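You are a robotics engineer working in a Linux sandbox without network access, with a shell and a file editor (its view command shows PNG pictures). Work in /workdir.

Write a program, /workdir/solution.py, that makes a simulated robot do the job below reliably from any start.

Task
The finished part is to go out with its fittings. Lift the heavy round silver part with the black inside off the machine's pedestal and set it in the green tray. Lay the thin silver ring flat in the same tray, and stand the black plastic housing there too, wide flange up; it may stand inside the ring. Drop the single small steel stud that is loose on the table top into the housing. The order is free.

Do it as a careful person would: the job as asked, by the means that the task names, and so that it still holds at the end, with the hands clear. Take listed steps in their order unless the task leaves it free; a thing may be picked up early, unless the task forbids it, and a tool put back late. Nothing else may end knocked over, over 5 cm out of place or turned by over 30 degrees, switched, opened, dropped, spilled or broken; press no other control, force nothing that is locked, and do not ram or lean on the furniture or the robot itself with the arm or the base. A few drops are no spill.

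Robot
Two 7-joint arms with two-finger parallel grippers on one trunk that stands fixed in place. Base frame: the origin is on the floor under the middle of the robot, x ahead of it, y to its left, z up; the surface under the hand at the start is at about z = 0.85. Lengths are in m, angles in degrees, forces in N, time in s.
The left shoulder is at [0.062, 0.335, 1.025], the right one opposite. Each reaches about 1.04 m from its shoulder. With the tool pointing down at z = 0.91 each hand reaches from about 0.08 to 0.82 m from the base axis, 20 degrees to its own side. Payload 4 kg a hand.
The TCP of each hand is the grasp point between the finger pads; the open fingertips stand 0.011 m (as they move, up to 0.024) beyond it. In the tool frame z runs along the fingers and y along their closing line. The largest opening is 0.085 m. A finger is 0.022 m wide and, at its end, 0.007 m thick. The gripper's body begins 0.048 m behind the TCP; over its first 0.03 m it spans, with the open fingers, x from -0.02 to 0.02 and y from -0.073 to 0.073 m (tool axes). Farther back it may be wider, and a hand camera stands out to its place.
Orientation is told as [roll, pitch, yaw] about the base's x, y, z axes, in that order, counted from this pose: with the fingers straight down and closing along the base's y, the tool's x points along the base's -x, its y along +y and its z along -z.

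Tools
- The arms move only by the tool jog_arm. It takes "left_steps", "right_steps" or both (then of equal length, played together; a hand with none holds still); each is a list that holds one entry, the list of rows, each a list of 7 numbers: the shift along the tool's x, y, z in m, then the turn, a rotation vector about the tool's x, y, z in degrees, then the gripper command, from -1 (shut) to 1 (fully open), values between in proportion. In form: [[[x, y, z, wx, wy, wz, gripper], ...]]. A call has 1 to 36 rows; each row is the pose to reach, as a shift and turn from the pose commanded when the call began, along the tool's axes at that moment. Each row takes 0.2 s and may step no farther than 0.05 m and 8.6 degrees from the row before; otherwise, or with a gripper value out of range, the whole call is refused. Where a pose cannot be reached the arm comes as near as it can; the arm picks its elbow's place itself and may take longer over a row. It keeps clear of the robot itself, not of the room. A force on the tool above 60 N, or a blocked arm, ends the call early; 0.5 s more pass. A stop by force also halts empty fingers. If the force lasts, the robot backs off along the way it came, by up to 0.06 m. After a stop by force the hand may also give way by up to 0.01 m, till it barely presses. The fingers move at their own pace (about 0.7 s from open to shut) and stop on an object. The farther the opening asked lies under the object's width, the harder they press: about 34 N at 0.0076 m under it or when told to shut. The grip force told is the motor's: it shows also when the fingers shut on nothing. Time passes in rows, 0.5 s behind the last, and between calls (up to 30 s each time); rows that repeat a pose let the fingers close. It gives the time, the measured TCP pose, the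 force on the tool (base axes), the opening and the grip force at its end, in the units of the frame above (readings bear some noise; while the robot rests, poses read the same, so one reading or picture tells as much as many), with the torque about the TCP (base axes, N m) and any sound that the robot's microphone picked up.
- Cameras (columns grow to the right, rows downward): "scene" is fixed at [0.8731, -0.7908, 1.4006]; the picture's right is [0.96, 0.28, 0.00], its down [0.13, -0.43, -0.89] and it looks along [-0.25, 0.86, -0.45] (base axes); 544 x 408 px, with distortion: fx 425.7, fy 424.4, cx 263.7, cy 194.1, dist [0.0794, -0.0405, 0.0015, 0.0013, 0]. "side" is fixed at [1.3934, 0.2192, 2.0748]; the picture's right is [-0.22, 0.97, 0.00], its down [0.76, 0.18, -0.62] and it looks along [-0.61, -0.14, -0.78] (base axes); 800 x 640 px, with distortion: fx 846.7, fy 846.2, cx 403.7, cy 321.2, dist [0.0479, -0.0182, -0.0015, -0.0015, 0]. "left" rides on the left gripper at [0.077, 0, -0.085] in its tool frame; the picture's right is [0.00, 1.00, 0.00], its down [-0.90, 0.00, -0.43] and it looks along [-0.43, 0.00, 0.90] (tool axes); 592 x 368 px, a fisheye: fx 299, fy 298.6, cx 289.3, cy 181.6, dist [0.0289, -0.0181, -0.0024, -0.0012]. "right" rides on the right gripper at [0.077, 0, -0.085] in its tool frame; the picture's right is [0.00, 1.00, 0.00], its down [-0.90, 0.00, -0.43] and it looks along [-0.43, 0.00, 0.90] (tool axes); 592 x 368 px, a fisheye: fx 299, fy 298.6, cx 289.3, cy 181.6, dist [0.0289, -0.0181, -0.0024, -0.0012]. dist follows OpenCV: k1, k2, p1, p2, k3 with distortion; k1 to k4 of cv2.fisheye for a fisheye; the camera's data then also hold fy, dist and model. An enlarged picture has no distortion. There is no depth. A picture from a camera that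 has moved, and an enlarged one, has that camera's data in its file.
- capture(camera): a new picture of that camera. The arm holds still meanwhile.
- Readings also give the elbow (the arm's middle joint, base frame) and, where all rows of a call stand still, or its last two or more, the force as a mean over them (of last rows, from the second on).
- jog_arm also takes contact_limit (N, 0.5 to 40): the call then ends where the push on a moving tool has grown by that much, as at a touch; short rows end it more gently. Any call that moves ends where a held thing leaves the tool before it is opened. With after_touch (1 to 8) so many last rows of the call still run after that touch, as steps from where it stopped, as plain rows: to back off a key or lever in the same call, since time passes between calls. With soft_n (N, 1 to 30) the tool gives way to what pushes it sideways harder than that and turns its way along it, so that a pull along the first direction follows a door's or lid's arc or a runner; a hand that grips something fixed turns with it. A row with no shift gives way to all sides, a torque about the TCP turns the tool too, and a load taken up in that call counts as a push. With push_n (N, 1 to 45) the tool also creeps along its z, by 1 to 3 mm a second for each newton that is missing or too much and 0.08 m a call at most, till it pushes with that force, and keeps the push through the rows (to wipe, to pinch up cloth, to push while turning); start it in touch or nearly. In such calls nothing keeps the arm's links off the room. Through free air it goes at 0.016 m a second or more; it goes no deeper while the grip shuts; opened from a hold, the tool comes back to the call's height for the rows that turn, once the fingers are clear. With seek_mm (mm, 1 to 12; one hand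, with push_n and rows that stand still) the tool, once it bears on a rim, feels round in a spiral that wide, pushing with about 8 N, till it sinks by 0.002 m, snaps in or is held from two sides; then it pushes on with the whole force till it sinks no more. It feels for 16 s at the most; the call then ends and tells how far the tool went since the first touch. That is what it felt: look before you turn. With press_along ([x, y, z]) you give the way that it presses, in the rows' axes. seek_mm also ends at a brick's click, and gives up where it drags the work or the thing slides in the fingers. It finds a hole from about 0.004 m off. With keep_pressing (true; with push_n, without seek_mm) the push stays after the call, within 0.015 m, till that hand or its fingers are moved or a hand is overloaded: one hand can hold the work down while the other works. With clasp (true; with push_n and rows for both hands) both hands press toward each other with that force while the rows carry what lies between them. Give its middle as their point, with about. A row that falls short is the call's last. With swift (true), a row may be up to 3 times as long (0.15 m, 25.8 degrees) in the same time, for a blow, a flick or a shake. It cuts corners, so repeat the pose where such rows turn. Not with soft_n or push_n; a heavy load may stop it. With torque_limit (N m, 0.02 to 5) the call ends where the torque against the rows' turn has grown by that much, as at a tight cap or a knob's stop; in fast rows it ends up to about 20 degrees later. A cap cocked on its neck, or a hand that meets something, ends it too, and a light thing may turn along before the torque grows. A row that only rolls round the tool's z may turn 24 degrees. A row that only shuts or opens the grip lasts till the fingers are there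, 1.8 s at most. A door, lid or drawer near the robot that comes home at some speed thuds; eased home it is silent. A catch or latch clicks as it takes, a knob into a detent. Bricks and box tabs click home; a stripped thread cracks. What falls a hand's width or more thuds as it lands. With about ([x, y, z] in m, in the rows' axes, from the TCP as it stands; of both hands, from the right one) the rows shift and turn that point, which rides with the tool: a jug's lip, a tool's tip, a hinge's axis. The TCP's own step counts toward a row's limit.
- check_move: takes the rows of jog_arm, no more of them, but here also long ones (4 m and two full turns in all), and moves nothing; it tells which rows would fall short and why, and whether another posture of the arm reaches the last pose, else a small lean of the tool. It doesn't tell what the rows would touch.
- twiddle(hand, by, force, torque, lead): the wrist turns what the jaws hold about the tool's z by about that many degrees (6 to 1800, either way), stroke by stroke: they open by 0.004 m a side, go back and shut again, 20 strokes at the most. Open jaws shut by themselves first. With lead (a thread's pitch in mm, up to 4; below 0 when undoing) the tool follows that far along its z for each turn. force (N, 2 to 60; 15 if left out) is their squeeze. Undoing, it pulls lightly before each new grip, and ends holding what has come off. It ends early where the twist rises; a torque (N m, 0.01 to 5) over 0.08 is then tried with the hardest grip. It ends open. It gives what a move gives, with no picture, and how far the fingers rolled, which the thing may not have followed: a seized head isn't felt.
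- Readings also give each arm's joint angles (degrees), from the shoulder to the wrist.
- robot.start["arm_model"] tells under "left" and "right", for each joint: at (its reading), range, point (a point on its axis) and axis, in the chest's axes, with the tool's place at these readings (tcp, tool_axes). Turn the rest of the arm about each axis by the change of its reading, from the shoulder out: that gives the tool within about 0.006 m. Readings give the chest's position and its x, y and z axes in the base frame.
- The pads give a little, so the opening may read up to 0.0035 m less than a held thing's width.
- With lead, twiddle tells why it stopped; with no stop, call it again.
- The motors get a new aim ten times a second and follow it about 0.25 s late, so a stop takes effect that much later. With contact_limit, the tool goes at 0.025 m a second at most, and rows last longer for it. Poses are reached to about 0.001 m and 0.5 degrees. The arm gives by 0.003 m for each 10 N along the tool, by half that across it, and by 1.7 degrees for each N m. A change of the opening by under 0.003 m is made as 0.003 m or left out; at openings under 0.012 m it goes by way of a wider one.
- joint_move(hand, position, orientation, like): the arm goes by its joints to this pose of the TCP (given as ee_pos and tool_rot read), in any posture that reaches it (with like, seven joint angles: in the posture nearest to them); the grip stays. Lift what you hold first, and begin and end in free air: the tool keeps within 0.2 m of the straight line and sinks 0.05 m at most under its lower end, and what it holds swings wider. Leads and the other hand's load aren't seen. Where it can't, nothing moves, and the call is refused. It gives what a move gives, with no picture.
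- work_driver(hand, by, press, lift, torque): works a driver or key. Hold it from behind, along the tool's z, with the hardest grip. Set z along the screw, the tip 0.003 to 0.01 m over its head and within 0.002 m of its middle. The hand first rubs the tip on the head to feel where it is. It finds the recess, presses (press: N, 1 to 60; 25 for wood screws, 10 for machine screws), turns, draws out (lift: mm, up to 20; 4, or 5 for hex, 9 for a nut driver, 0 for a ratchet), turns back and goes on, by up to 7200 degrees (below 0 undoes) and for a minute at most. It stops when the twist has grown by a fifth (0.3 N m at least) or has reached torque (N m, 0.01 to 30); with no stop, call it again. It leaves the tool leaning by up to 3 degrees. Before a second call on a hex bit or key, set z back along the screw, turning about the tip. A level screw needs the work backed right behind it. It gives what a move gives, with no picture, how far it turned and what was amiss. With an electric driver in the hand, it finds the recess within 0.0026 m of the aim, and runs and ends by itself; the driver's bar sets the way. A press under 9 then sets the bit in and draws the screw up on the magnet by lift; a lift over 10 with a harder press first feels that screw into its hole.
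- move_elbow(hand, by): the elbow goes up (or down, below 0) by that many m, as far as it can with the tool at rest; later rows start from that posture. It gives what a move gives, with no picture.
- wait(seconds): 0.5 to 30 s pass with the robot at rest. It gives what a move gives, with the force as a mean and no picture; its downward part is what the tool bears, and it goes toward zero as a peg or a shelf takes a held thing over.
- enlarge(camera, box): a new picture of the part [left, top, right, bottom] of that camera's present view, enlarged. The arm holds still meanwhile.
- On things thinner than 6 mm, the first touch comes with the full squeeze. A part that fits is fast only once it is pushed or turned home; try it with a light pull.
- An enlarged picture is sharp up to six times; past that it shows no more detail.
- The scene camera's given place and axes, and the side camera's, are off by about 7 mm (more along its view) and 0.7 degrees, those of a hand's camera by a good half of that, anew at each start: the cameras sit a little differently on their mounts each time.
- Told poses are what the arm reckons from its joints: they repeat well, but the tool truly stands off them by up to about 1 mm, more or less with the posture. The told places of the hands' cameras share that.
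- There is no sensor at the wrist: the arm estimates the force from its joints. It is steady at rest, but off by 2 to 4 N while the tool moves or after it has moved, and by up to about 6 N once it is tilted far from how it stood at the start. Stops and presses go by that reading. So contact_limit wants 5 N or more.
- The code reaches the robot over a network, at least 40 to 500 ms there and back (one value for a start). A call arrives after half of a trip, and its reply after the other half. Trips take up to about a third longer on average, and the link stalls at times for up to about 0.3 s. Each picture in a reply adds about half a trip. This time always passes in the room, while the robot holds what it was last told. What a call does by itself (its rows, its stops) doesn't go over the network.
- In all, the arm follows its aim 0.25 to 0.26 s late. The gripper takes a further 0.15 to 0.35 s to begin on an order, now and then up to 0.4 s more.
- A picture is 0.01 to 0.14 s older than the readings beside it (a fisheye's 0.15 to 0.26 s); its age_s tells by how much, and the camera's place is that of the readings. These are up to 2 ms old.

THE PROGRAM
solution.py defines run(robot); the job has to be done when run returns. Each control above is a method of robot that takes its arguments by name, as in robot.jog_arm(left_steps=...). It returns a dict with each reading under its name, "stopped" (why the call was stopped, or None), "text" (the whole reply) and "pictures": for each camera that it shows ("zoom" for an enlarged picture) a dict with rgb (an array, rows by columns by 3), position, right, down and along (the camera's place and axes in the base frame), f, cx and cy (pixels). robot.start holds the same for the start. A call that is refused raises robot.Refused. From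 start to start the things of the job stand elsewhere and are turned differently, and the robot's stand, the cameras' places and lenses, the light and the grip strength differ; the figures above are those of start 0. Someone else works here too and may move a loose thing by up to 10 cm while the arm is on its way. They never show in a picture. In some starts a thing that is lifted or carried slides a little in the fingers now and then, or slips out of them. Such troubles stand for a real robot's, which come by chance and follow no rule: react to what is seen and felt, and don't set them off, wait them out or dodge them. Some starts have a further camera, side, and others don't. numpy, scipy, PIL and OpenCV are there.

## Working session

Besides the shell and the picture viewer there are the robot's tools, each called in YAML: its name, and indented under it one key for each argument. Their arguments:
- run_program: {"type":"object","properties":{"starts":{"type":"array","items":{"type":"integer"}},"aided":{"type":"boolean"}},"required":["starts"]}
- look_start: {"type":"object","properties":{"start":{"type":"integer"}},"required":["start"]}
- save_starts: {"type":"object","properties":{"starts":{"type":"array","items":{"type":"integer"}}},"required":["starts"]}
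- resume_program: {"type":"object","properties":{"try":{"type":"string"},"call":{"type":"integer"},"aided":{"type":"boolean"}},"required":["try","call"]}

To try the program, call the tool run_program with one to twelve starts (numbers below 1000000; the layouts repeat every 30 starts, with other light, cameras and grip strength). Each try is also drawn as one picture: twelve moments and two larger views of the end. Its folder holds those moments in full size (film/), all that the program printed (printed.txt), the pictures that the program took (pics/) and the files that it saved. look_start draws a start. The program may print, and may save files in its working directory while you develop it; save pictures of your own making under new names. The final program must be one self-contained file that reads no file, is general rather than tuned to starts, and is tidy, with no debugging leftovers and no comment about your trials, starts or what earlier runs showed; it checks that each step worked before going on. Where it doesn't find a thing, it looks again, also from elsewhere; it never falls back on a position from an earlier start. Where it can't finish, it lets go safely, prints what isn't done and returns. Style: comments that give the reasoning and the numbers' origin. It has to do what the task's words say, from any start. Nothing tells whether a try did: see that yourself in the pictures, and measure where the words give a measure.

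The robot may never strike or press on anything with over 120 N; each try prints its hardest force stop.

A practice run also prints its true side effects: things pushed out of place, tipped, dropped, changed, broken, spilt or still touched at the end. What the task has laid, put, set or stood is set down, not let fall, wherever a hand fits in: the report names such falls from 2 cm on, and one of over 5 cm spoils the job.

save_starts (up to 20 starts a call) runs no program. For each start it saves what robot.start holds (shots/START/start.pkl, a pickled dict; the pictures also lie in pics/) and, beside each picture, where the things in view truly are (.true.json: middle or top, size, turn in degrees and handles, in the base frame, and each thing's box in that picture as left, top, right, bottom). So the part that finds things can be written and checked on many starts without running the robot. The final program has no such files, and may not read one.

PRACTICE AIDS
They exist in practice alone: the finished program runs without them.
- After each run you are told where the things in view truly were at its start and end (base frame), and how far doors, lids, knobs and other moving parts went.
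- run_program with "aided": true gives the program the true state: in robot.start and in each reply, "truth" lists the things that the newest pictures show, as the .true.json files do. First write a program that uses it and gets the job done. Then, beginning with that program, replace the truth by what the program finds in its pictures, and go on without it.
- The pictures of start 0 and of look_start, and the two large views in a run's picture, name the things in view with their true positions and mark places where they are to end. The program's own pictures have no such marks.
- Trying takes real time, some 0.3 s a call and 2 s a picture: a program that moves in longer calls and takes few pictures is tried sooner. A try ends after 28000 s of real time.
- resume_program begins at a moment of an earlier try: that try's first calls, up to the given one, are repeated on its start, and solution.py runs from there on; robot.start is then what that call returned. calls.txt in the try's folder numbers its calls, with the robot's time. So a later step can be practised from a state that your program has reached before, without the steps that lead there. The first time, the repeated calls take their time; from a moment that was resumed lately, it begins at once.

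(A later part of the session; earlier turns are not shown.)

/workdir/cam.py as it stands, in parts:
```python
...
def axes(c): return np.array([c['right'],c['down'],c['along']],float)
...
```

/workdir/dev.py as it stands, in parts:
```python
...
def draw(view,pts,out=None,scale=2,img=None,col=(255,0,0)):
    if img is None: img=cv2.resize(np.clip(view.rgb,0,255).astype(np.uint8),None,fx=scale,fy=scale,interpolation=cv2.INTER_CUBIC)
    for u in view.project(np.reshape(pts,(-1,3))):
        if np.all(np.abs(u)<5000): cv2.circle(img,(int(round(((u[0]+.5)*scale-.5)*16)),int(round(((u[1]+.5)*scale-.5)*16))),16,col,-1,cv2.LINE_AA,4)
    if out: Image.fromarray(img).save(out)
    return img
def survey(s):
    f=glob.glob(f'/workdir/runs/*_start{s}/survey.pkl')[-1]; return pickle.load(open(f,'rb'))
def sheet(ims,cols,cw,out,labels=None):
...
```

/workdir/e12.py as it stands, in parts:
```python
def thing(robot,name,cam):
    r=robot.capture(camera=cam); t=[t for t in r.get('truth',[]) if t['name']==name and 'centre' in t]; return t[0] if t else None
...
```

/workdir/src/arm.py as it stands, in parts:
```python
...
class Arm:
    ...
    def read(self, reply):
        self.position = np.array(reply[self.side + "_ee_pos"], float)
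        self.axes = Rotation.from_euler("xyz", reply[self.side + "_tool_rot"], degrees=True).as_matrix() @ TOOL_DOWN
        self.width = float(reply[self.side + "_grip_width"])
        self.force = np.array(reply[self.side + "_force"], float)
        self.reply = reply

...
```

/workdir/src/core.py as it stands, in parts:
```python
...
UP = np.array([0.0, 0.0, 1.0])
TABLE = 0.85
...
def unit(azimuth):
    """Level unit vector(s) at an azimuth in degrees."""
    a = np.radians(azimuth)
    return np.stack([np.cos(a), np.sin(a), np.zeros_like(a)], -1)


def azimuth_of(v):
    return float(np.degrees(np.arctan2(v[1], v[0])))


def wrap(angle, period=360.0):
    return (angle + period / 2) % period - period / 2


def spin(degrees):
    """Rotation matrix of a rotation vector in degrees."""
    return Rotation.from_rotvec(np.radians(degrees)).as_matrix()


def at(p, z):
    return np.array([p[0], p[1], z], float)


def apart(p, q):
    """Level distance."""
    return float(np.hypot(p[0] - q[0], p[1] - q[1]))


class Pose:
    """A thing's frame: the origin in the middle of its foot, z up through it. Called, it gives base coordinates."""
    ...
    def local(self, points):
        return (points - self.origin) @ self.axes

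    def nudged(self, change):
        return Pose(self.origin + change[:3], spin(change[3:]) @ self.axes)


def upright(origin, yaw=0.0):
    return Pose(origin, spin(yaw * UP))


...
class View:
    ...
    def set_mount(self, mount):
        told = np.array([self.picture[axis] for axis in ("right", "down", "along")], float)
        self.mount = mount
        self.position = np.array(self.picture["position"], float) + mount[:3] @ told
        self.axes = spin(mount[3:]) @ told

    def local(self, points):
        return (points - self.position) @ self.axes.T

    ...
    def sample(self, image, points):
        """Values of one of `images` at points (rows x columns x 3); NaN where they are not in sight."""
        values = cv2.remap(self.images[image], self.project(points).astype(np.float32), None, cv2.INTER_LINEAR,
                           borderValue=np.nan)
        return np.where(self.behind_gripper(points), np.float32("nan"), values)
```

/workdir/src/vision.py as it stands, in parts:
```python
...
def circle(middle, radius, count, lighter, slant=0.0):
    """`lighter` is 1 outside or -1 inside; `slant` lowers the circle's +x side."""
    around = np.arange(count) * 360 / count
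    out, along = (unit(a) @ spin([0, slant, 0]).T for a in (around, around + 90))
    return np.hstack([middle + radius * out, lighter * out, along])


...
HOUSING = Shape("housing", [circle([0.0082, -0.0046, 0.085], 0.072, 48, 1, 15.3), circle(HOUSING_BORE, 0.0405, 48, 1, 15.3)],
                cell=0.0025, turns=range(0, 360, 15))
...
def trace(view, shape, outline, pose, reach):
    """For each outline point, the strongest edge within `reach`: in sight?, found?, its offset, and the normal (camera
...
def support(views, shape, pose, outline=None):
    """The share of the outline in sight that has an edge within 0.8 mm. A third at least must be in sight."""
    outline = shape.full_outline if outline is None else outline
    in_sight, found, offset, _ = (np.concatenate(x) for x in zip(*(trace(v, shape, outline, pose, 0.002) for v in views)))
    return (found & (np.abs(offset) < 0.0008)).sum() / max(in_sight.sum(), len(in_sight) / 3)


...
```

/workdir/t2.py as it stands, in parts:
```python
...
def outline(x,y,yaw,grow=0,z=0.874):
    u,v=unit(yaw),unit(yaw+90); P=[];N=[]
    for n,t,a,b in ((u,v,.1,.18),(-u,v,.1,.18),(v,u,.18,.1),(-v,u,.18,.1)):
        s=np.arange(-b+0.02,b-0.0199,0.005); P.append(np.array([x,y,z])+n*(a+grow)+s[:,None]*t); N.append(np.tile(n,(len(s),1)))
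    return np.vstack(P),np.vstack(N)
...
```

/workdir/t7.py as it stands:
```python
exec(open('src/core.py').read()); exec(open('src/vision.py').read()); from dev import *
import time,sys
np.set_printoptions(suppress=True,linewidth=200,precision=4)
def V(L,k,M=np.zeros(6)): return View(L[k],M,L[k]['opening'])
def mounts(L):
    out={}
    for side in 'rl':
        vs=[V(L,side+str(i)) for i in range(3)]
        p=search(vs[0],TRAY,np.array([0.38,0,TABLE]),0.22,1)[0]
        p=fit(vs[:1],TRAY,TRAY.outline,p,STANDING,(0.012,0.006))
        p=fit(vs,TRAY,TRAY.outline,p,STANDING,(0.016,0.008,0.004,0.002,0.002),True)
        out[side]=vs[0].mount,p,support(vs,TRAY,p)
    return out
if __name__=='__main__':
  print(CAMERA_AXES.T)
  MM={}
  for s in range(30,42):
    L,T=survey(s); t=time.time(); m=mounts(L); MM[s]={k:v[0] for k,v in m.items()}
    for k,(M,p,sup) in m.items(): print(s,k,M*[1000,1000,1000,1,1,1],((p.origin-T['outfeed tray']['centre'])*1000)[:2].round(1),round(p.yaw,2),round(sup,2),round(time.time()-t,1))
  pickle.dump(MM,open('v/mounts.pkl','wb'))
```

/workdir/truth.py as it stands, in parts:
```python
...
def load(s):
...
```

View /workdir/v/a.png

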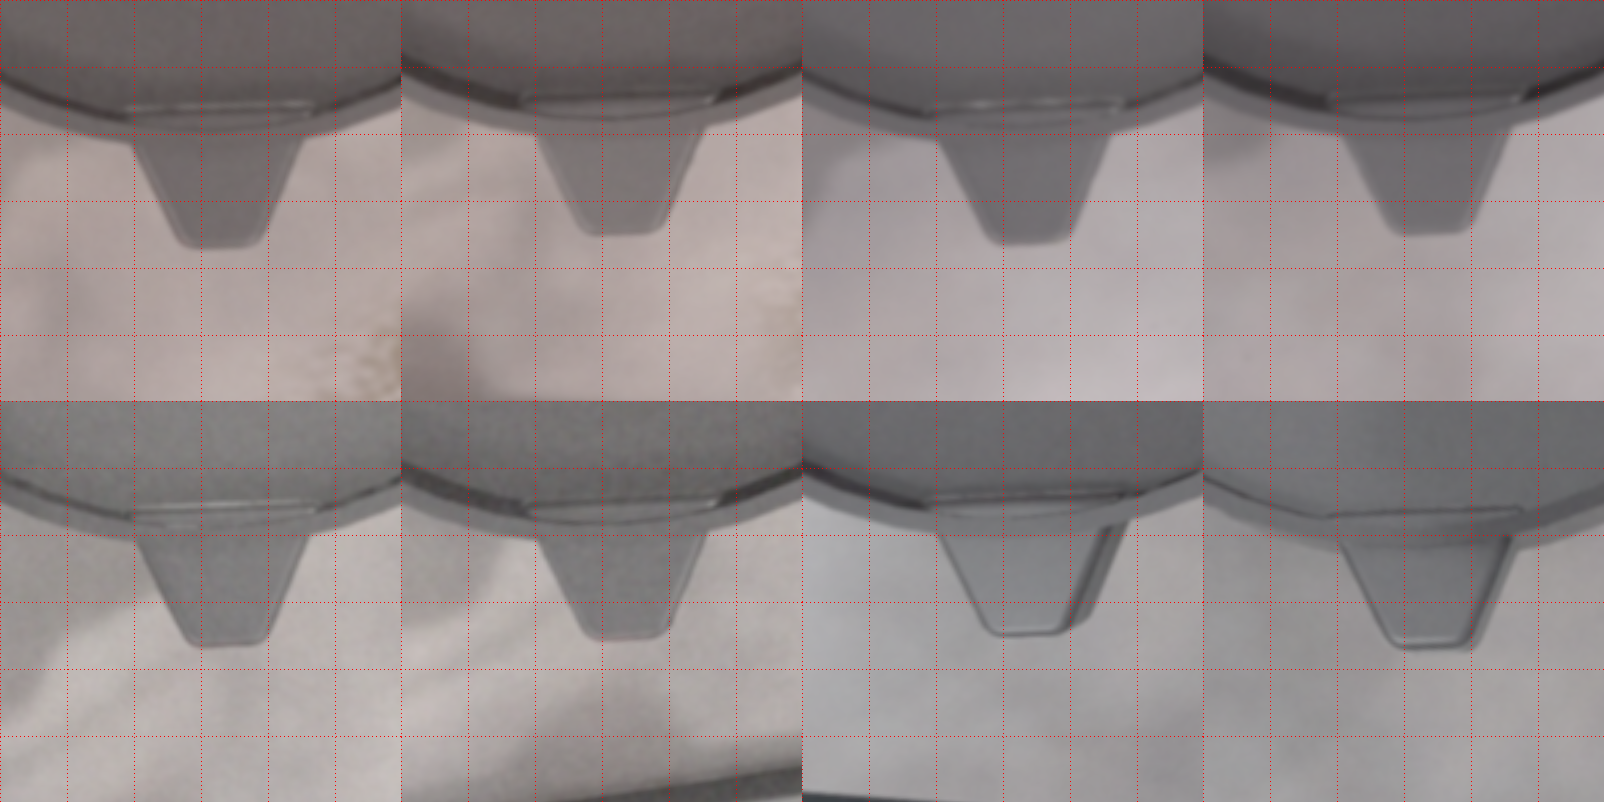

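```bash
cd /workdir && cat > t10.py <<'E'
exec(open('t7.py').read().split("if __name__")[0])
MM=pickle.load(open('v/mounts.pkl','rb'))
D=[]
for s in range(30,42):
    L,T=survey(s); t=T['plastic housing']; D.append(([V(L,k,MM[s]['l']) for k in ('h1_z','h2_z')],t))
def model(g):
    return np.vstack([circle(g[0:3],g[3],48,1,g[8]),circle(g[4:7],g[7],48,1,g[8])])
g=np.array([0.0082,-0.0046,0.085,0.072,0.0057,-0.0045,0.075,0.0405,15.3,45]); x=np.r_[g,np.zeros(24)]
def pose(x,i): return upright(at(D[i][1]['centre'],TABLE)+[x[10+2*i],x[11+2*i],0],D[i][1]['yaw']+x[9])
for reach in (0.004,0.003,0.002,0.0015,0.0015,0.0015):
    E=[[trace(v,HOUSING,model(x),pose(x,i),reach) for v in vs] for i,(vs,t) in enumerate(D)]
    def res(x):
        m=model(x)[:,:3]
        return np.concatenate([x[10:]/0.001]+[(v.local(pose(x,i)(m))*e[3]).sum(1)[e[1]]/(reach/5) for i,(vs,t) in enumerate(D) for v,e in zip(vs,E[i])])
    r=least_squares(res,x,loss='cauchy',x_scale=np.r_[[1e-3]*8,1,1,[1e-3]*24],max_nfev=10); x=r.x
    print(x[:10],np.median(abs(r.fun))*reach/5)
print(x[10:]*1000)
print([round(support(vs,HOUSING,pose(x,i),model(x)),2) for i,(vs,t) in enumerate(D)])
E
python3 t10.py
```

```text
[ 0.0075 -0.0045  0.0836  0.0703  0.0045 -0.0055  0.0718  0.0406 14.2103 44.3537] 0.0005416316077147959
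[ 0.0072 -0.0053  0.0815  0.0701  0.0045 -0.0056  0.0719  0.0407 14.1322 43.8285] 0.0005244742428881405
[ 0.007  -0.0055  0.0814  0.0698  0.0045 -0.0056  0.0716  0.0407 14.1024 44.113 ] 0.000421326980524276
[ 0.007  -0.0056  0.0818  0.0695  0.0044 -0.0055  0.0713  0.0408 14.2862 43.7366] 0.0003567012485390861
[ 0.0071 -0.0055  0.0818  0.0695  0.0044 -0.0055  0.0712  0.0408 14.4983 43.4187] 0.000363385278341996
[ 0.0072 -0.0055  0.0818  0.0695  0.0044 -0.0055  0.0711  0.0409 14.6868 43.4737] 0.0003625862406684693
[-2.0233  0.0717 -0.9206  0.7585 -0.8232  1.1528 -1.211   0.5922 -0.1064  0.7328 -1.9494  0.7386  0.1289 -0.2654  0.0269  0.6285 -0.6734  0.4456 -0.7554 -0.3694 -2.2258 -0.2422 -2.0311  0.3175]
[np.float64(0.63), np.float64(0.69), np.float64(0.62), np.float64(0.84), np.float64(0.83), np.float64(0.54), np.float64(0.75), np.float64(0.86), np.float64(0.76), np.float64(0.71), np.float64(0.6), np.float64(0.82)]
```

```bash
cd /workdir && cat > t10.py <<'E'
exec(open('t7.py').read().split("if __name__")[0])
MM=pickle.load(open('v/mounts.pkl','rb'))
D=[]
for s in range(30,42):
    L,T=survey(s); t=T['plastic housing']; D.append(([V(L,k,MM[s]['l']) for k in ('h1_z','h2_z')],t))
def model(g):
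    return np.vstack([circle(g[0:3],g[3],48,1,g[8]),circle(g[4:7],g[7],48,1,g[8]),circle(g[0:3],g[3]+0.0028,48,1,g[8])])
g=np.array([0.0072,-0.0055,0.0818,0.069,0.0044,-0.0055,0.0711,0.0409,14.7,43.5]); x=np.r_[g,np.zeros(24)]
x[10::2]=-0.001
def pose(x,i): return upright(at(D[i][1]['centre'],TABLE)+[x[10+2*i],x[11+2*i],0],D[i][1]['yaw']+x[9])
for reach in (0.0015,0.0015,0.001,0.001,0.001,0.001):
    E=[[trace(v,HOUSING,model(x),pose(x,i),reach) for v in vs] for i,(vs,t) in enumerate(D)]
    def res(x):
        m=model(x)[:,:3]
        return np.concatenate([x[10:]/0.001]+[(v.local(pose(x,i)(m))*e[3]).sum(1)[e[1]]/(reach/5) for i,(vs,t) in enumerate(D) for v,e in zip(vs,E[i])])
    r=least_squares(res,x,loss='cauchy',x_scale=np.r_[[1e-3]*8,1,1,[1e-3]*24],max_nfev=10); x=r.x
    print(x[:10],np.median(abs(r.fun))*reach/5)
ims=[]
for i in (1,3,5,9):
  for v in D[i][0]:
    v.rgb=255*(v.rgb/200)**0.6; im=draw(v,pose(x,i)(model(x)[:,:3]),scale=1.5); ims.append(im[130:-130,130:-130])
sheet(ims,4,450,'v/a.png')
E
python3 t10.py
```

```text
[ 0.0074 -0.0056  0.0816  0.0695  0.0044 -0.0055  0.0713  0.0408 14.858  44.0709] 0.00041619556664766744
[ 0.0073 -0.0055  0.0818  0.0696  0.0044 -0.0055  0.0712  0.0408 14.9692 44.5306] 0.00036582593598239236
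[ 0.0071 -0.0055  0.082   0.0696  0.0043 -0.0055  0.0712  0.0408 14.786  44.6008] 0.0003535833638966396
[ 0.007  -0.0055  0.0818  0.0697  0.0042 -0.0055  0.071   0.0409 14.4915 44.3516] 0.0003561088087550776
[ 0.0069 -0.0055  0.0819  0.0697  0.0042 -0.0055  0.0712  0.0408 14.3094 44.188 ] 0.0003570321501693077
[ 0.0069 -0.0055  0.0818  0.0697  0.0042 -0.0055  0.0711  0.0408 14.3086 44.2141] 0.00036088850656687543
```

View /workdir/v/a.png

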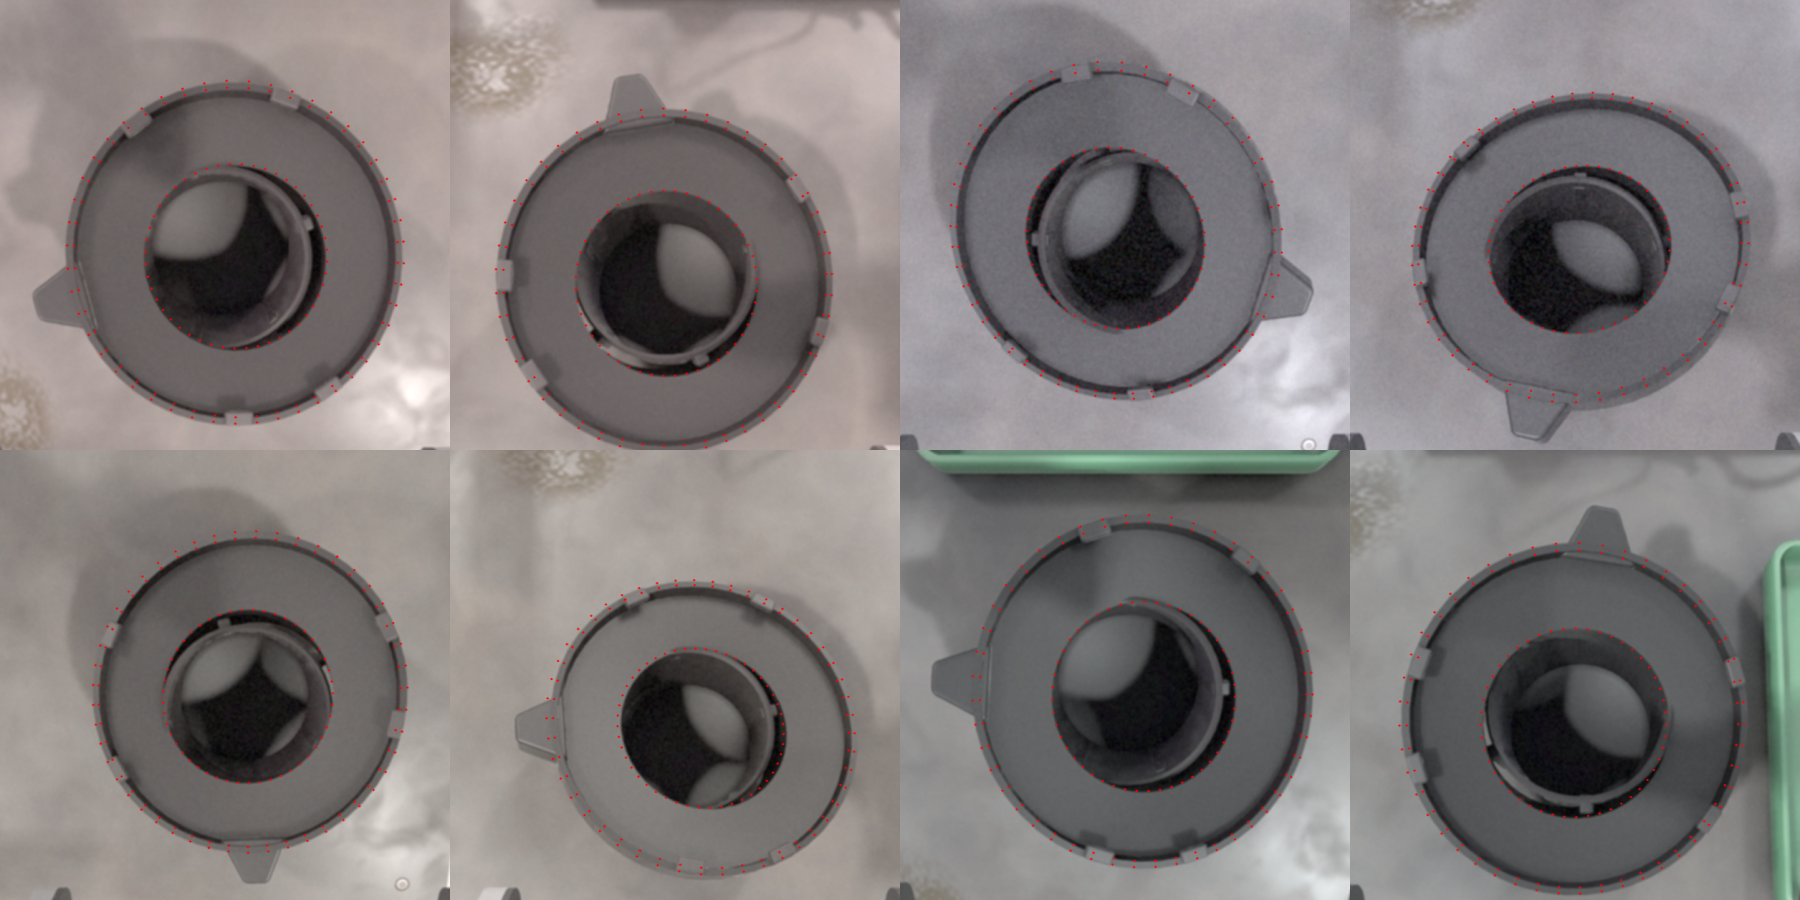

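```bash
cd /workdir && cat > src/vision.py <<'E'
# ---------------------------------------------------------------------------------------------------- outlines
# An outline is an array of rows: a point, the way to the lighter (greener) side of the edge, and the edge's tangent.

def circle(radius, count, lighter):
    """`lighter` is 1 for outside, -1 for inside."""
    around = np.arange(count) * 360 / count
    return np.hstack([radius * unit(around), lighter * unit(around), unit(around + 90)])


def line(start, end, count):
    """The lighter side is on the left of the way from start to end."""
    along = np.subtract(end, start) / np.linalg.norm(np.subtract(end, start))
    return np.hstack([np.linspace(start, end, count), np.tile([*unit(azimuth_of(along) + 90), *along], (count, 1))])


def placed(outlines, shift=(0, 0, 0), turn=0.0, slant=0.0):
    """Outlines turned about z, slanted down toward x, then shifted."""
    vectors = np.vstack(outlines).reshape(-1, 3) @ (spin([0, slant, 0]) @ spin(turn * UP)).T
    return vectors.reshape(-1, 9) + np.r_[shift, np.zeros(6)]


class Shape:
    """How a thing looks. `outline` is searched for on a grid of `cell` at each of `turns`; `details` tell the turn
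    of a round thing. An edge counts as seen within `slack`."""

    def __init__(self, name, outline, cell, turns=(0,), details=(), slack=0.001, image="light"):
        self.name, self.cell, self.turns, self.slack, self.image = name, cell, turns, slack, image
        self.outline, self.whole = np.vstack(outline), np.vstack([*outline, *details])
        self.details = self.whole[len(self.outline):]
        self.radius = np.hypot(*self.whole[:, :2].T).max()
        self.middle = self.outline[:, 2].mean() * UP


# The sizes were measured in calibrated pictures of the things.
TRAY_FLOOR, TRAY_RIM = 0.004, 0.024
TRAY_ROOM = np.array([0.172, 0.092])  # half the inner length and width
TRAY = Shape("green tray", [placed([line([along - 0.02, out, TRAY_RIM], [0.02 - along, out, TRAY_RIM], count)], turn=a + b)
                            for a, along, out, count in ((0, 0.18, 0.1004, 40), (90, 0.1, 0.1804, 20)) for b in (0, 180)],
             cell=0.005, turns=range(0, 180, 4), image="green")

# The ring: the inner edge of its shiny bead, and the sides of its three upright tabs.
RING_TABS = np.array([28.0, 141.0, -128.5])
TAB = [line([0.080, -0.0065, 0.025], [0.0825, -0.0065, 0.030], 4), line([0.0825, 0.0065, 0.030], [0.080, 0.0065, 0.025], 4)]
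RING = Shape("ring", [placed([circle(0.0745, 72, 1)], 0.016 * UP)], cell=0.002,
             details=[placed(TAB, turn=tab) for tab in RING_TABS])

# The housing: the bore in its flange, the flange's rim (two edges 3 mm apart, hence the slack) and the lug on it.
# The flange slants by 14.5 degrees down toward x. The tube that it stands on is 7 mm off the bore.
FLANGE, BORE, TUBE = np.array([0.0027, 0, 0.082]), np.array([0, 0, 0.071]), np.array([-0.005, 0.005, 0])
LUG = [line([0.074, 0.0118, 0], [0.085, 0.0067, 0], 6), line([0.087, 0.004, 0], [0.087, -0.004, 0], 4),
       line([0.085, -0.0067, 0], [0.074, -0.0118, 0], 6)]
HOUSING = Shape("housing", [placed([circle(0.071, 48, 1)], FLANGE, slant=14.5), placed([circle(0.0408, 48, 1)], BORE, slant=14.5)],
                cell=0.0025, turns=range(0, 360, 30), details=[placed(LUG, FLANGE, 136, 14.5)], slack=0.002)

# The part: the bright cap on its hub, the inside of its rim, and six brass inserts, one between each two spokes.
PART = Shape("round part", [placed([circle(0.0075, 36, -1)], 0.0507 * UP), placed([circle(0.065, 36, 1)], 0.06 * UP)],
             cell=0.0015, details=[placed([circle(0.0027, 8, -1)], 0.0626 * unit(a) + 0.048 * UP) for a in range(0, 360, 60)])

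# How far a fit may take a pose: shifts in m, turns in degrees.
SHIFTED = np.array([0.02, 0.02, 0, 0, 0, 0])
TURNED = np.array([0.02, 0.02, 0, 0, 0, 10])
TILTED = np.array([0.02, 0.02, 0.02, 10, 10, 0])
MOUNT = np.array([0.003, 0.003, 0.007, 0.4, 0.4, 0.4])  # the stated scatter of a hand camera on its mount

Edges = namedtuple("Edges", "in_sight step offset plane")
EDGE_STEP = 0.05  # a 5 % step within 1.5 mm stands clear of the grain


def plan_grid(middle, radius, cell):
    steps = np.arange(-radius, radius + cell / 2, cell)
    return middle + np.stack([*np.meshgrid(steps, steps, indexing="ij"), np.zeros((len(steps),) * 2)], -1)


def peaks(score, count):
    """Indices of the highest local maxima."""
    tops = np.argwhere(score >= cv2.dilate(score, np.ones((9, 9), np.uint8)))
    return [tuple(top) for top in tops[np.argsort(-score[tuple(tops.T)])[:count]]]


def search(view, shape, middle, radius, count):
    """Likeliest upright poses about `middle`: those where the picture, redrawn from above at the height of each
    outline point, slopes the way that the outline says."""
    margin = int(shape.radius / shape.cell) + 2
    grid = plan_grid(middle, radius + margin * shape.cell, shape.cell)
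    size = len(grid) - 2 * margin
    heights = np.round(shape.outline[:, 2] / 0.004) * 0.004
    slopes = {}
    for height in set(heights):
        slope = np.gradient(cv2.GaussianBlur(view.sample(shape.image, grid + height * UP), (5, 5), 1))
        slopes[height] = np.nan_to_num(slope / (np.hypot(*slope) + 0.04))  # a glare counts no more than a plain edge
    scores = np.zeros((len(shape.turns), size, size), np.float32)
    for score, turn in zip(scores, shape.turns):
        for row, height in zip(placed([shape.outline], turn=turn).astype(np.float32), heights):
            i, j = np.round(row[:2] / shape.cell).astype(int) + margin
            for slope, share in zip(slopes[height], row[3:5]):
                score += share * slope[i:i + size, j:j + size]
    return [upright(grid[i + margin, j + margin], shape.turns[scores[:, i, j].argmax()]) for i, j in peaks(scores.max(0), count)]


def trace(view, shape, outline, pose, reach):
    """The strongest edge within `reach` of each outline point; `plane` is the normal of the plane of sight through it."""
    points, normals, tangents = pose(outline[:, :3]), outline[:, 3:6] @ pose.axes.T, outline[:, 6:] @ pose.axes.T
    offsets = np.arange(-reach - 0.00075, reach + 0.0008, 0.00025)
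    profile = view.sample(shape.image, points[:, None] + offsets[:, None] * normals[:, None])
    rise = profile[:, 6:] - profile[:, :-6]
    in_sight = np.isfinite(rise).all(1)
    if shape is TRAY:  # where its outer wall shows, the green ends at the wall's foot and not at the rim
        in_sight &= ((view.position - points) * normals).sum(1) > 0
    rise = np.where(in_sight[:, None], rise, 0)
    weight = np.maximum(rise - 0.7 * rise.max(1, keepdims=True), 0) + 1e-9
    offset = weight @ offsets[3:-3] / weight.sum(1)
    plane = np.cross(points + offset[:, None] * normals - view.position, tangents) @ view.axes.T
    return Edges(in_sight, rise.max(1), offset, plane / np.linalg.norm(plane, axis=1, keepdims=True))


def fit(views, shape, outline, start, spread, reaches=(0.006, 0.003, 0.002), calibrate=False):
    """Move a pose, and with `calibrate` the views' mount, till the outline lies on the pictures' edges."""

    def misses(change, edges, scale):
        points = start.nudged(change[:6] * spread)(outline[:, :3])
        for view in views if calibrate else ():
            view.set_mount(change[6:] * MOUNT)
        return np.concatenate([change] + [(view.local(points) * e.plane).sum(1)[e.step > EDGE_STEP] / scale
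                                          for view, e in zip(views, edges)])

    change = np.zeros(12 if calibrate else 6)
    for reach in reaches:
        edges = [trace(view, shape, outline, start.nudged(change[:6] * spread), reach) for view in views]
        change = least_squares(misses, change, loss="cauchy", args=(edges, max(reach / 5, shape.slack / 3)), max_nfev=15).x
        misses(change, edges, 1.0)
    return start.nudged(change[:6] * spread)


def support(views, shape, pose):
    """The share of the outline in sight that lies on an edge, in the worst view. A third is taken to be in sight."""
    shares = []
    for view in views:
        e = trace(view, shape, shape.whole, pose, 0.003)
        shares.append(np.sum((e.step > EDGE_STEP) & (np.abs(e.offset) < shape.slack)) / max(e.in_sight.sum(), len(e.step) / 3))
    return min(shares)


def refine(views, shape, pose, spread):
    """Fit a round thing: first its outline, then the turn at which its details show best, then all together."""
    pose = fit(views, shape, shape.outline, pose, spread)
    turns = np.arange(0, 360, 2.0)
    copies = np.vstack([placed([shape.details], turn=turn) for turn in turns])
    steps = sum(np.clip(trace(view, shape, copies, pose, 0.002).step, 0, 0.3) for view in views)
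    pose = Pose(pose.origin, pose.axes @ spin(turns[steps.reshape(len(turns), -1).sum(1).argmax()] * UP))
    return fit(views, shape, shape.whole, pose, np.maximum(spread, [0, 0, 0, 0, 0, 1]), (0.004, 0.002, 0.002))


def light_spots(view, grid):
    """By how much a stud-sized spot is lighter than everything 14 mm about it, on a 1 mm grid. Spots on something
    much darker than the table, as the machine's bolts are, do not count."""
    light = view.sample("light", grid)
    inner, outer = (cv2.GaussianBlur(light, (size, size), size / 4) for size in (11, 5))
    about = np.array([np.roll(outer, np.round(14 * way[:2]).astype(int), (0, 1)) for way in unit(np.arange(0, 360, 22.5))])
    lighter = inner - np.sort(about, 0)[-2]
    return np.nan_to_num(np.where(about.mean(0) > np.nanmedian(light) - 0.4, lighter, 0), nan=0.0)


E
sed -i '1i from collections import namedtuple\n' src/core.py
sed -i 's/STANDING/TURNED/g' t7.py
cat > t8.py <<'E'
exec(open('t7.py').read().split("if __name__")[0])
MM=pickle.load(open('v/mounts.pkl','rb'))
def err(p,t,dy=0,off=np.zeros(3)):
    o=p(off); return f"({(o[0]-t['centre'][0])*1000:5.1f},{(o[1]-t['centre'][1])*1000:5.1f},{(o[2]-.85)*1000:5.1f}) t{p.tilt:4.1f} y{wrap(p.yaw-t['yaw']-dy):6.1f}"
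if __name__=='__main__':
 for name,shape,side,ks,mid,dy,off in (('bezel ring',RING,'r',('ring0','ring1_z'),[0.6,-0.18,TABLE],0,np.zeros(3)),('plastic housing',HOUSING,'l',('h0','h1_z','h2_z'),[0.4,0.32,TABLE],44,TUBE)):
  for s in range(30,42):
    L,T=survey(s); t=time.time(); vs=[V(L,k,MM[s][side]) for k in ks]
    c=[refine(vs[:1],shape,p,SHIFTED) for p in search(vs[0],shape,np.array(mid),0.25,3)]; sup=[support(vs[:1],shape,p) for p in c]; p=c[int(np.argmax(sup))]
    o=f"{s} {np.round(sup,2)} {err(p,T[name],dy,off)}"
    for sp in (SHIFTED,TILTED):
        q=refine(vs[1:],shape,p,sp); o+=f" | {err(q,T[name],dy,off)} {support(vs[1:],shape,q):.2f}"
    print(o,round(time.time()-t,1))
 for s in range(30,42):
    L,T=survey(s); t=time.time(); S=np.array(T['spare stud']['centre']); o=f'{s}'
    for k in ('stud0','stud1','r0'):
        g=plan_grid(np.array([0.45,-0.35,0.865]),0.28,0.001); sc=light_spots(V(L,k,MM[s]['r']),g)
        o+=' | '+' '.join(f"{sc[p]:.2f}"+('*' if apart(g[p],S)<0.012 else f"({g[p][0]:.2f},{g[p][1]:.2f})") for p in peaks(sc,3))
    vs=[V(L,k,MM[s]['r']) for k in ('stud2_z','stud3_z')]; best=[]
    for z in np.arange(0.844,0.885,0.002):
        g=plan_grid(at(S,z),0.035,0.001); sc=np.sqrt(np.prod([np.maximum(light_spots(v,g),0) for v in vs],0)); p=peaks(sc,1)[0]; best.append((sc[p],g[p]))
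    b=max(best,key=lambda b:b[0]); print(o,'||',round(float(b[0]),2),((b[1]-at(S,.85))*1000).round(0),round(time.time()-t,1))
E
python3 t7.py >/dev/null; python3 t8.py 2>&1 | grep -v Warn
```

```text
30 [0.77 0.2  0.19] ( -3.7, -0.0,  0.0) t 0.0 y  -0.1 | ( -3.6, -1.1,  0.0) t 0.0 y   0.2 0.98 | ( -3.5, -1.0, -1.3) t 1.8 y   0.4 0.96 0.4
31 [0.62 0.25 0.19] ( -1.1, -1.0,  0.0) t 0.0 y  -1.4 | ( -0.8, -0.4,  0.0) t 0.0 y   0.1 0.84 | ( -1.3,  0.0,  0.0) t 3.7 y   0.1 0.91 0.4
32 [0.55 0.1  0.28] ( -0.7,  0.3,  0.0) t 0.0 y  -0.7 | ( -0.4, -0.5,  0.0) t 0.0 y   0.1 0.90 | ( -0.4, -0.7,  1.3) t 2.8 y   0.2 1.00 0.4
33 [0.77 0.19 0.27] ( -1.4,  0.1,  0.0) t 0.0 y   2.2 | ( -0.7, -0.3,  0.0) t 0.0 y  -0.1 0.85 | ( -0.9, -0.0,  0.9) t 2.6 y   0.1 0.98 0.4
34 [0.59 0.19 0.25] ( -2.4, -2.9,  0.0) t 0.0 y   0.0 | ( -1.5, -1.7,  0.0) t 0.0 y  -0.1 0.81 | ( -1.3, -1.6,  1.2) t 3.1 y   0.2 0.92 0.4
35 [0.75 0.17 0.28] ( -1.8,  1.2,  0.0) t 0.0 y   0.0 | ( -1.8,  0.1,  0.0) t 0.0 y   0.1 0.95 | ( -1.9,  0.0, -0.2) t 1.4 y   0.3 0.97 0.4
36 [0.72 0.14 0.2 ] ( -2.4, -1.9,  0.0) t 0.0 y  -1.7 | ( -1.5, -1.7,  0.0) t 0.0 y   0.4 0.89 | ( -1.3, -2.0,  0.8) t 2.7 y   0.3 0.93 0.4
37 [0.75 0.21 0.16] ( -0.9, -1.1,  0.0) t 0.0 y 157.7 | ( -1.9,  0.0,  0.0) t 0.0 y  -0.4 0.88 | ( -1.6, -0.1, -0.1) t 2.9 y   0.1 0.99 0.4
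38 [0.74 0.2  0.14] ( -1.9,  0.4,  0.0) t 0.0 y  -0.9 | ( -1.7,  0.5,  0.0) t 0.0 y   0.1 0.86 | ( -1.5,  0.2,  0.6) t 2.6 y   0.2 0.89 0.4
39 [0.74 0.21 0.17] ( -2.0,  1.6,  0.0) t 0.0 y   0.9 | ( -2.8,  0.1,  0.0) t 0.0 y  -0.4 0.93 | ( -2.8,  0.3,  0.4) t 2.2 y  -0.1 1.00 0.4
40 [0.76 0.16 0.16] ( -2.7, -1.5,  0.0) t 0.0 y  -2.2 | ( -2.1, -1.0,  0.0) t 0.0 y   0.6 0.84 | ( -1.8, -0.9,  0.4) t 2.9 y   0.4 0.98 0.4
41 [0.79 0.19 0.14] ( -1.5,  0.2,  0.0) t 0.0 y   0.6 | ( -2.5, -0.9,  0.0) t 0.0 y   0.5 0.92 | ( -2.2, -1.1,  0.0) t 2.4 y   0.5 0.97 0.4
30 [0.64 0.4  0.29] ( -3.9, -2.3,  0.0) t 0.0 y   1.1 | ( -3.0, -1.3,  0.0) t 0.0 y   1.6 0.69 | ( -4.1, -0.0, -2.5) t 1.8 y   1.2 0.82 0.8
31 [0.96 0.38 0.32] (  0.5,  1.6,  0.0) t 0.0 y   0.9 | ( -1.0,  1.6,  0.0) t 0.0 y   1.0 0.91 | (  0.7,  2.1, -0.9) t 1.4 y   0.9 0.92 0.8
32 [0.63 0.32 0.28] ( -1.3,  2.1,  0.0) t 0.0 y -35.0 | ( -0.0, -0.1,  0.0) t 0.0 y   1.1 0.88 | ( -0.9,  2.8, -4.2) t 2.6 y  -0.3 0.85 0.8
33 [0.94 0.35 0.26] ( -2.1, -1.5,  0.0) t 0.0 y   1.1 | ( -2.5, -0.7,  0.0) t 0.0 y   0.9 0.87 | ( -2.7, -1.3, -0.3) t 0.5 y   1.1 0.87 0.8
34 [0.89 0.38 0.25] (  1.3,  1.3,  0.0) t 0.0 y   1.8 | ( -0.3,  1.2,  0.0) t 0.0 y   1.9 0.92 | (  1.4,  3.1, -0.3) t 2.1 y   2.3 0.93 0.8
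35 [0.92 0.34 0.32] ( -2.5,  0.1,  0.0) t 0.0 y   1.0 | ( -4.3,  0.5,  0.0) t 0.0 y   0.3 0.88 | ( -3.8, -1.3, -2.6) t 2.0 y   1.0 0.79 0.5
36 [0.94 0.28 0.38] (  1.5, -0.1,  0.0) t 0.0 y   1.5 | (  0.8,  0.5,  0.0) t 0.0 y   1.6 0.93 | (  3.2,  1.6, -0.1) t 2.4 y   2.1 0.92 0.5
37 [0.96 0.45 0.29] (  0.8,  1.4,  0.0) t 0.0 y   0.6 | ( -0.1,  1.3,  0.0) t 0.0 y   1.0 0.94 | (  1.9,  1.0, -2.2) t 1.4 y   0.8 0.89 0.6
38 [0.85 0.35 0.31] ( -0.5, -0.9,  0.0) t 0.0 y   1.4 | ( -1.1, -0.8,  0.0) t 0.0 y   1.2 0.93 | ( -1.5,  0.2, -1.5) t 0.8 y   0.9 0.87 0.5
39 [0.91 0.29 0.3 ] (  0.5,  0.9,  0.0) t 0.0 y   1.2 | ( -0.4,  0.3,  0.0) t 0.0 y   0.6 0.82 | (  2.1,  1.1, -0.9) t 2.3 y   1.2 0.92 0.7
40 [0.9  0.21 0.25] (  0.4, -0.3,  0.0) t 0.0 y   0.2 | ( -0.8,  1.1,  0.0) t 0.0 y   0.2 0.84 | ( -0.7,  2.0, -2.2) t 1.0 y   0.7 0.93 0.6
41 [0.89 0.5  0.28] ( -1.5,  0.8,  0.0) t 0.0 y   1.4 | ( -1.6,  1.0,  0.0) t 0.0 y   1.5 0.79 | ( -0.3,  5.0, -0.7) t 3.6 y   2.8 0.86 0.6
30 | 0.44* 0.43(0.57,-0.30) 0.38(0.55,-0.27) | 0.49(0.71,-0.31) 0.39* 0.37(0.57,-0.29) | 0.46* 0.05(0.35,-0.36) 0.04(0.22,-0.12) || 0.41 [-2.  0. 16.] 0.6
31 | 0.37(0.57,-0.09) 0.26(0.58,-0.07) 0.25(0.56,-0.11) | 0.40* 0.37(0.62,-0.20) 0.35(0.68,-0.19) | 0.43(0.57,-0.09) 0.36* 0.32(0.59,-0.07) || 0.42 [ 0.  0. 14.] 0.6
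32 | 0.33* 0.31(0.59,-0.10) 0.20(0.57,-0.13) | 0.39(0.59,-0.22) 0.37(0.61,-0.23) 0.36(0.62,-0.24) | 0.34(0.59,-0.10) 0.31* 0.29(0.65,-0.08) || 0.3 [ 3. -1. 16.] 0.4
33 | 0.40* 0.29(0.56,-0.13) 0.24(0.58,-0.20) | 0.41(0.62,-0.22) 0.37* 0.33(0.58,-0.20) | 0.46* 0.32(0.59,-0.09) 0.31(0.69,-0.09) || 0.33 [ 2.  0. 16.] 0.4
34 | 0.25(0.57,-0.07) 0.23(0.58,-0.11) 0.18(0.57,-0.08) | 0.42(0.62,-0.15) 0.37(0.71,-0.11) 0.35* | 0.37* 0.35(0.57,-0.08) 0.28(0.57,-0.07) || 0.41 [ 1. -1. 16.] 0.5
35 | 0.34(0.56,-0.30) 0.30(0.55,-0.26) 0.29(0.56,-0.21) | 0.58* 0.44(0.70,-0.31) 0.37(0.67,-0.18) | 0.40* 0.04(0.35,-0.36) 0.04(0.60,-0.60) || 0.43 [ 0.  1. 16.] 0.5
36 | 0.39* 0.29(0.56,-0.07) 0.23(0.56,-0.08) | 0.47* 0.46(0.61,-0.15) 0.27(0.67,-0.14) | 0.60* 0.28(0.56,-0.08) 0.19(0.57,-0.11) || 0.38 [ 0. -1. 16.] 0.5
37 | 0.50(0.47,-0.08) 0.39(0.49,-0.16) 0.35* | 0.42(0.52,-0.17) 0.40* 0.37(0.52,-0.18) | 0.37* 0.29(0.62,-0.07) 0.21(0.47,-0.11) || 0.34 [ 1. -1. 16.] 0.4
38 | 0.47* 0.36(0.56,-0.09) 0.28(0.57,-0.07) | 0.41(0.61,-0.20) 0.39* 0.31(0.59,-0.18) | 0.39(0.56,-0.08) 0.38* 0.37(0.58,-0.07) || 0.41 [ 0.  1. 18.] 0.5
39 | 0.71* 0.40(0.57,-0.22) 0.25(0.57,-0.29) | 0.58(0.61,-0.33) 0.53(0.59,-0.20) 0.45(0.62,-0.18) | 0.42* 0.05(0.22,-0.11) 0.05(0.35,-0.41) || 0.37 [ 0.  1. 16.] 0.5
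40 | 0.54* 0.50(0.56,-0.07) 0.39(0.55,-0.08) | 0.70* 0.50(0.59,-0.18) 0.36(0.56,-0.16) | 0.55* 0.14(0.55,-0.12) 0.09(0.56,-0.40) || 0.39 [ 1. -1. 18.] 0.6
41 | 0.43* 0.40(0.52,-0.19) 0.35(0.54,-0.17) | 0.52(0.53,-0.20) 0.49* 0.44(0.54,-0.17) | 0.44* 0.05(0.22,-0.11) 0.04(0.44,-0.18) || 0.38 [ 0. -1. 16.] 0.6
```

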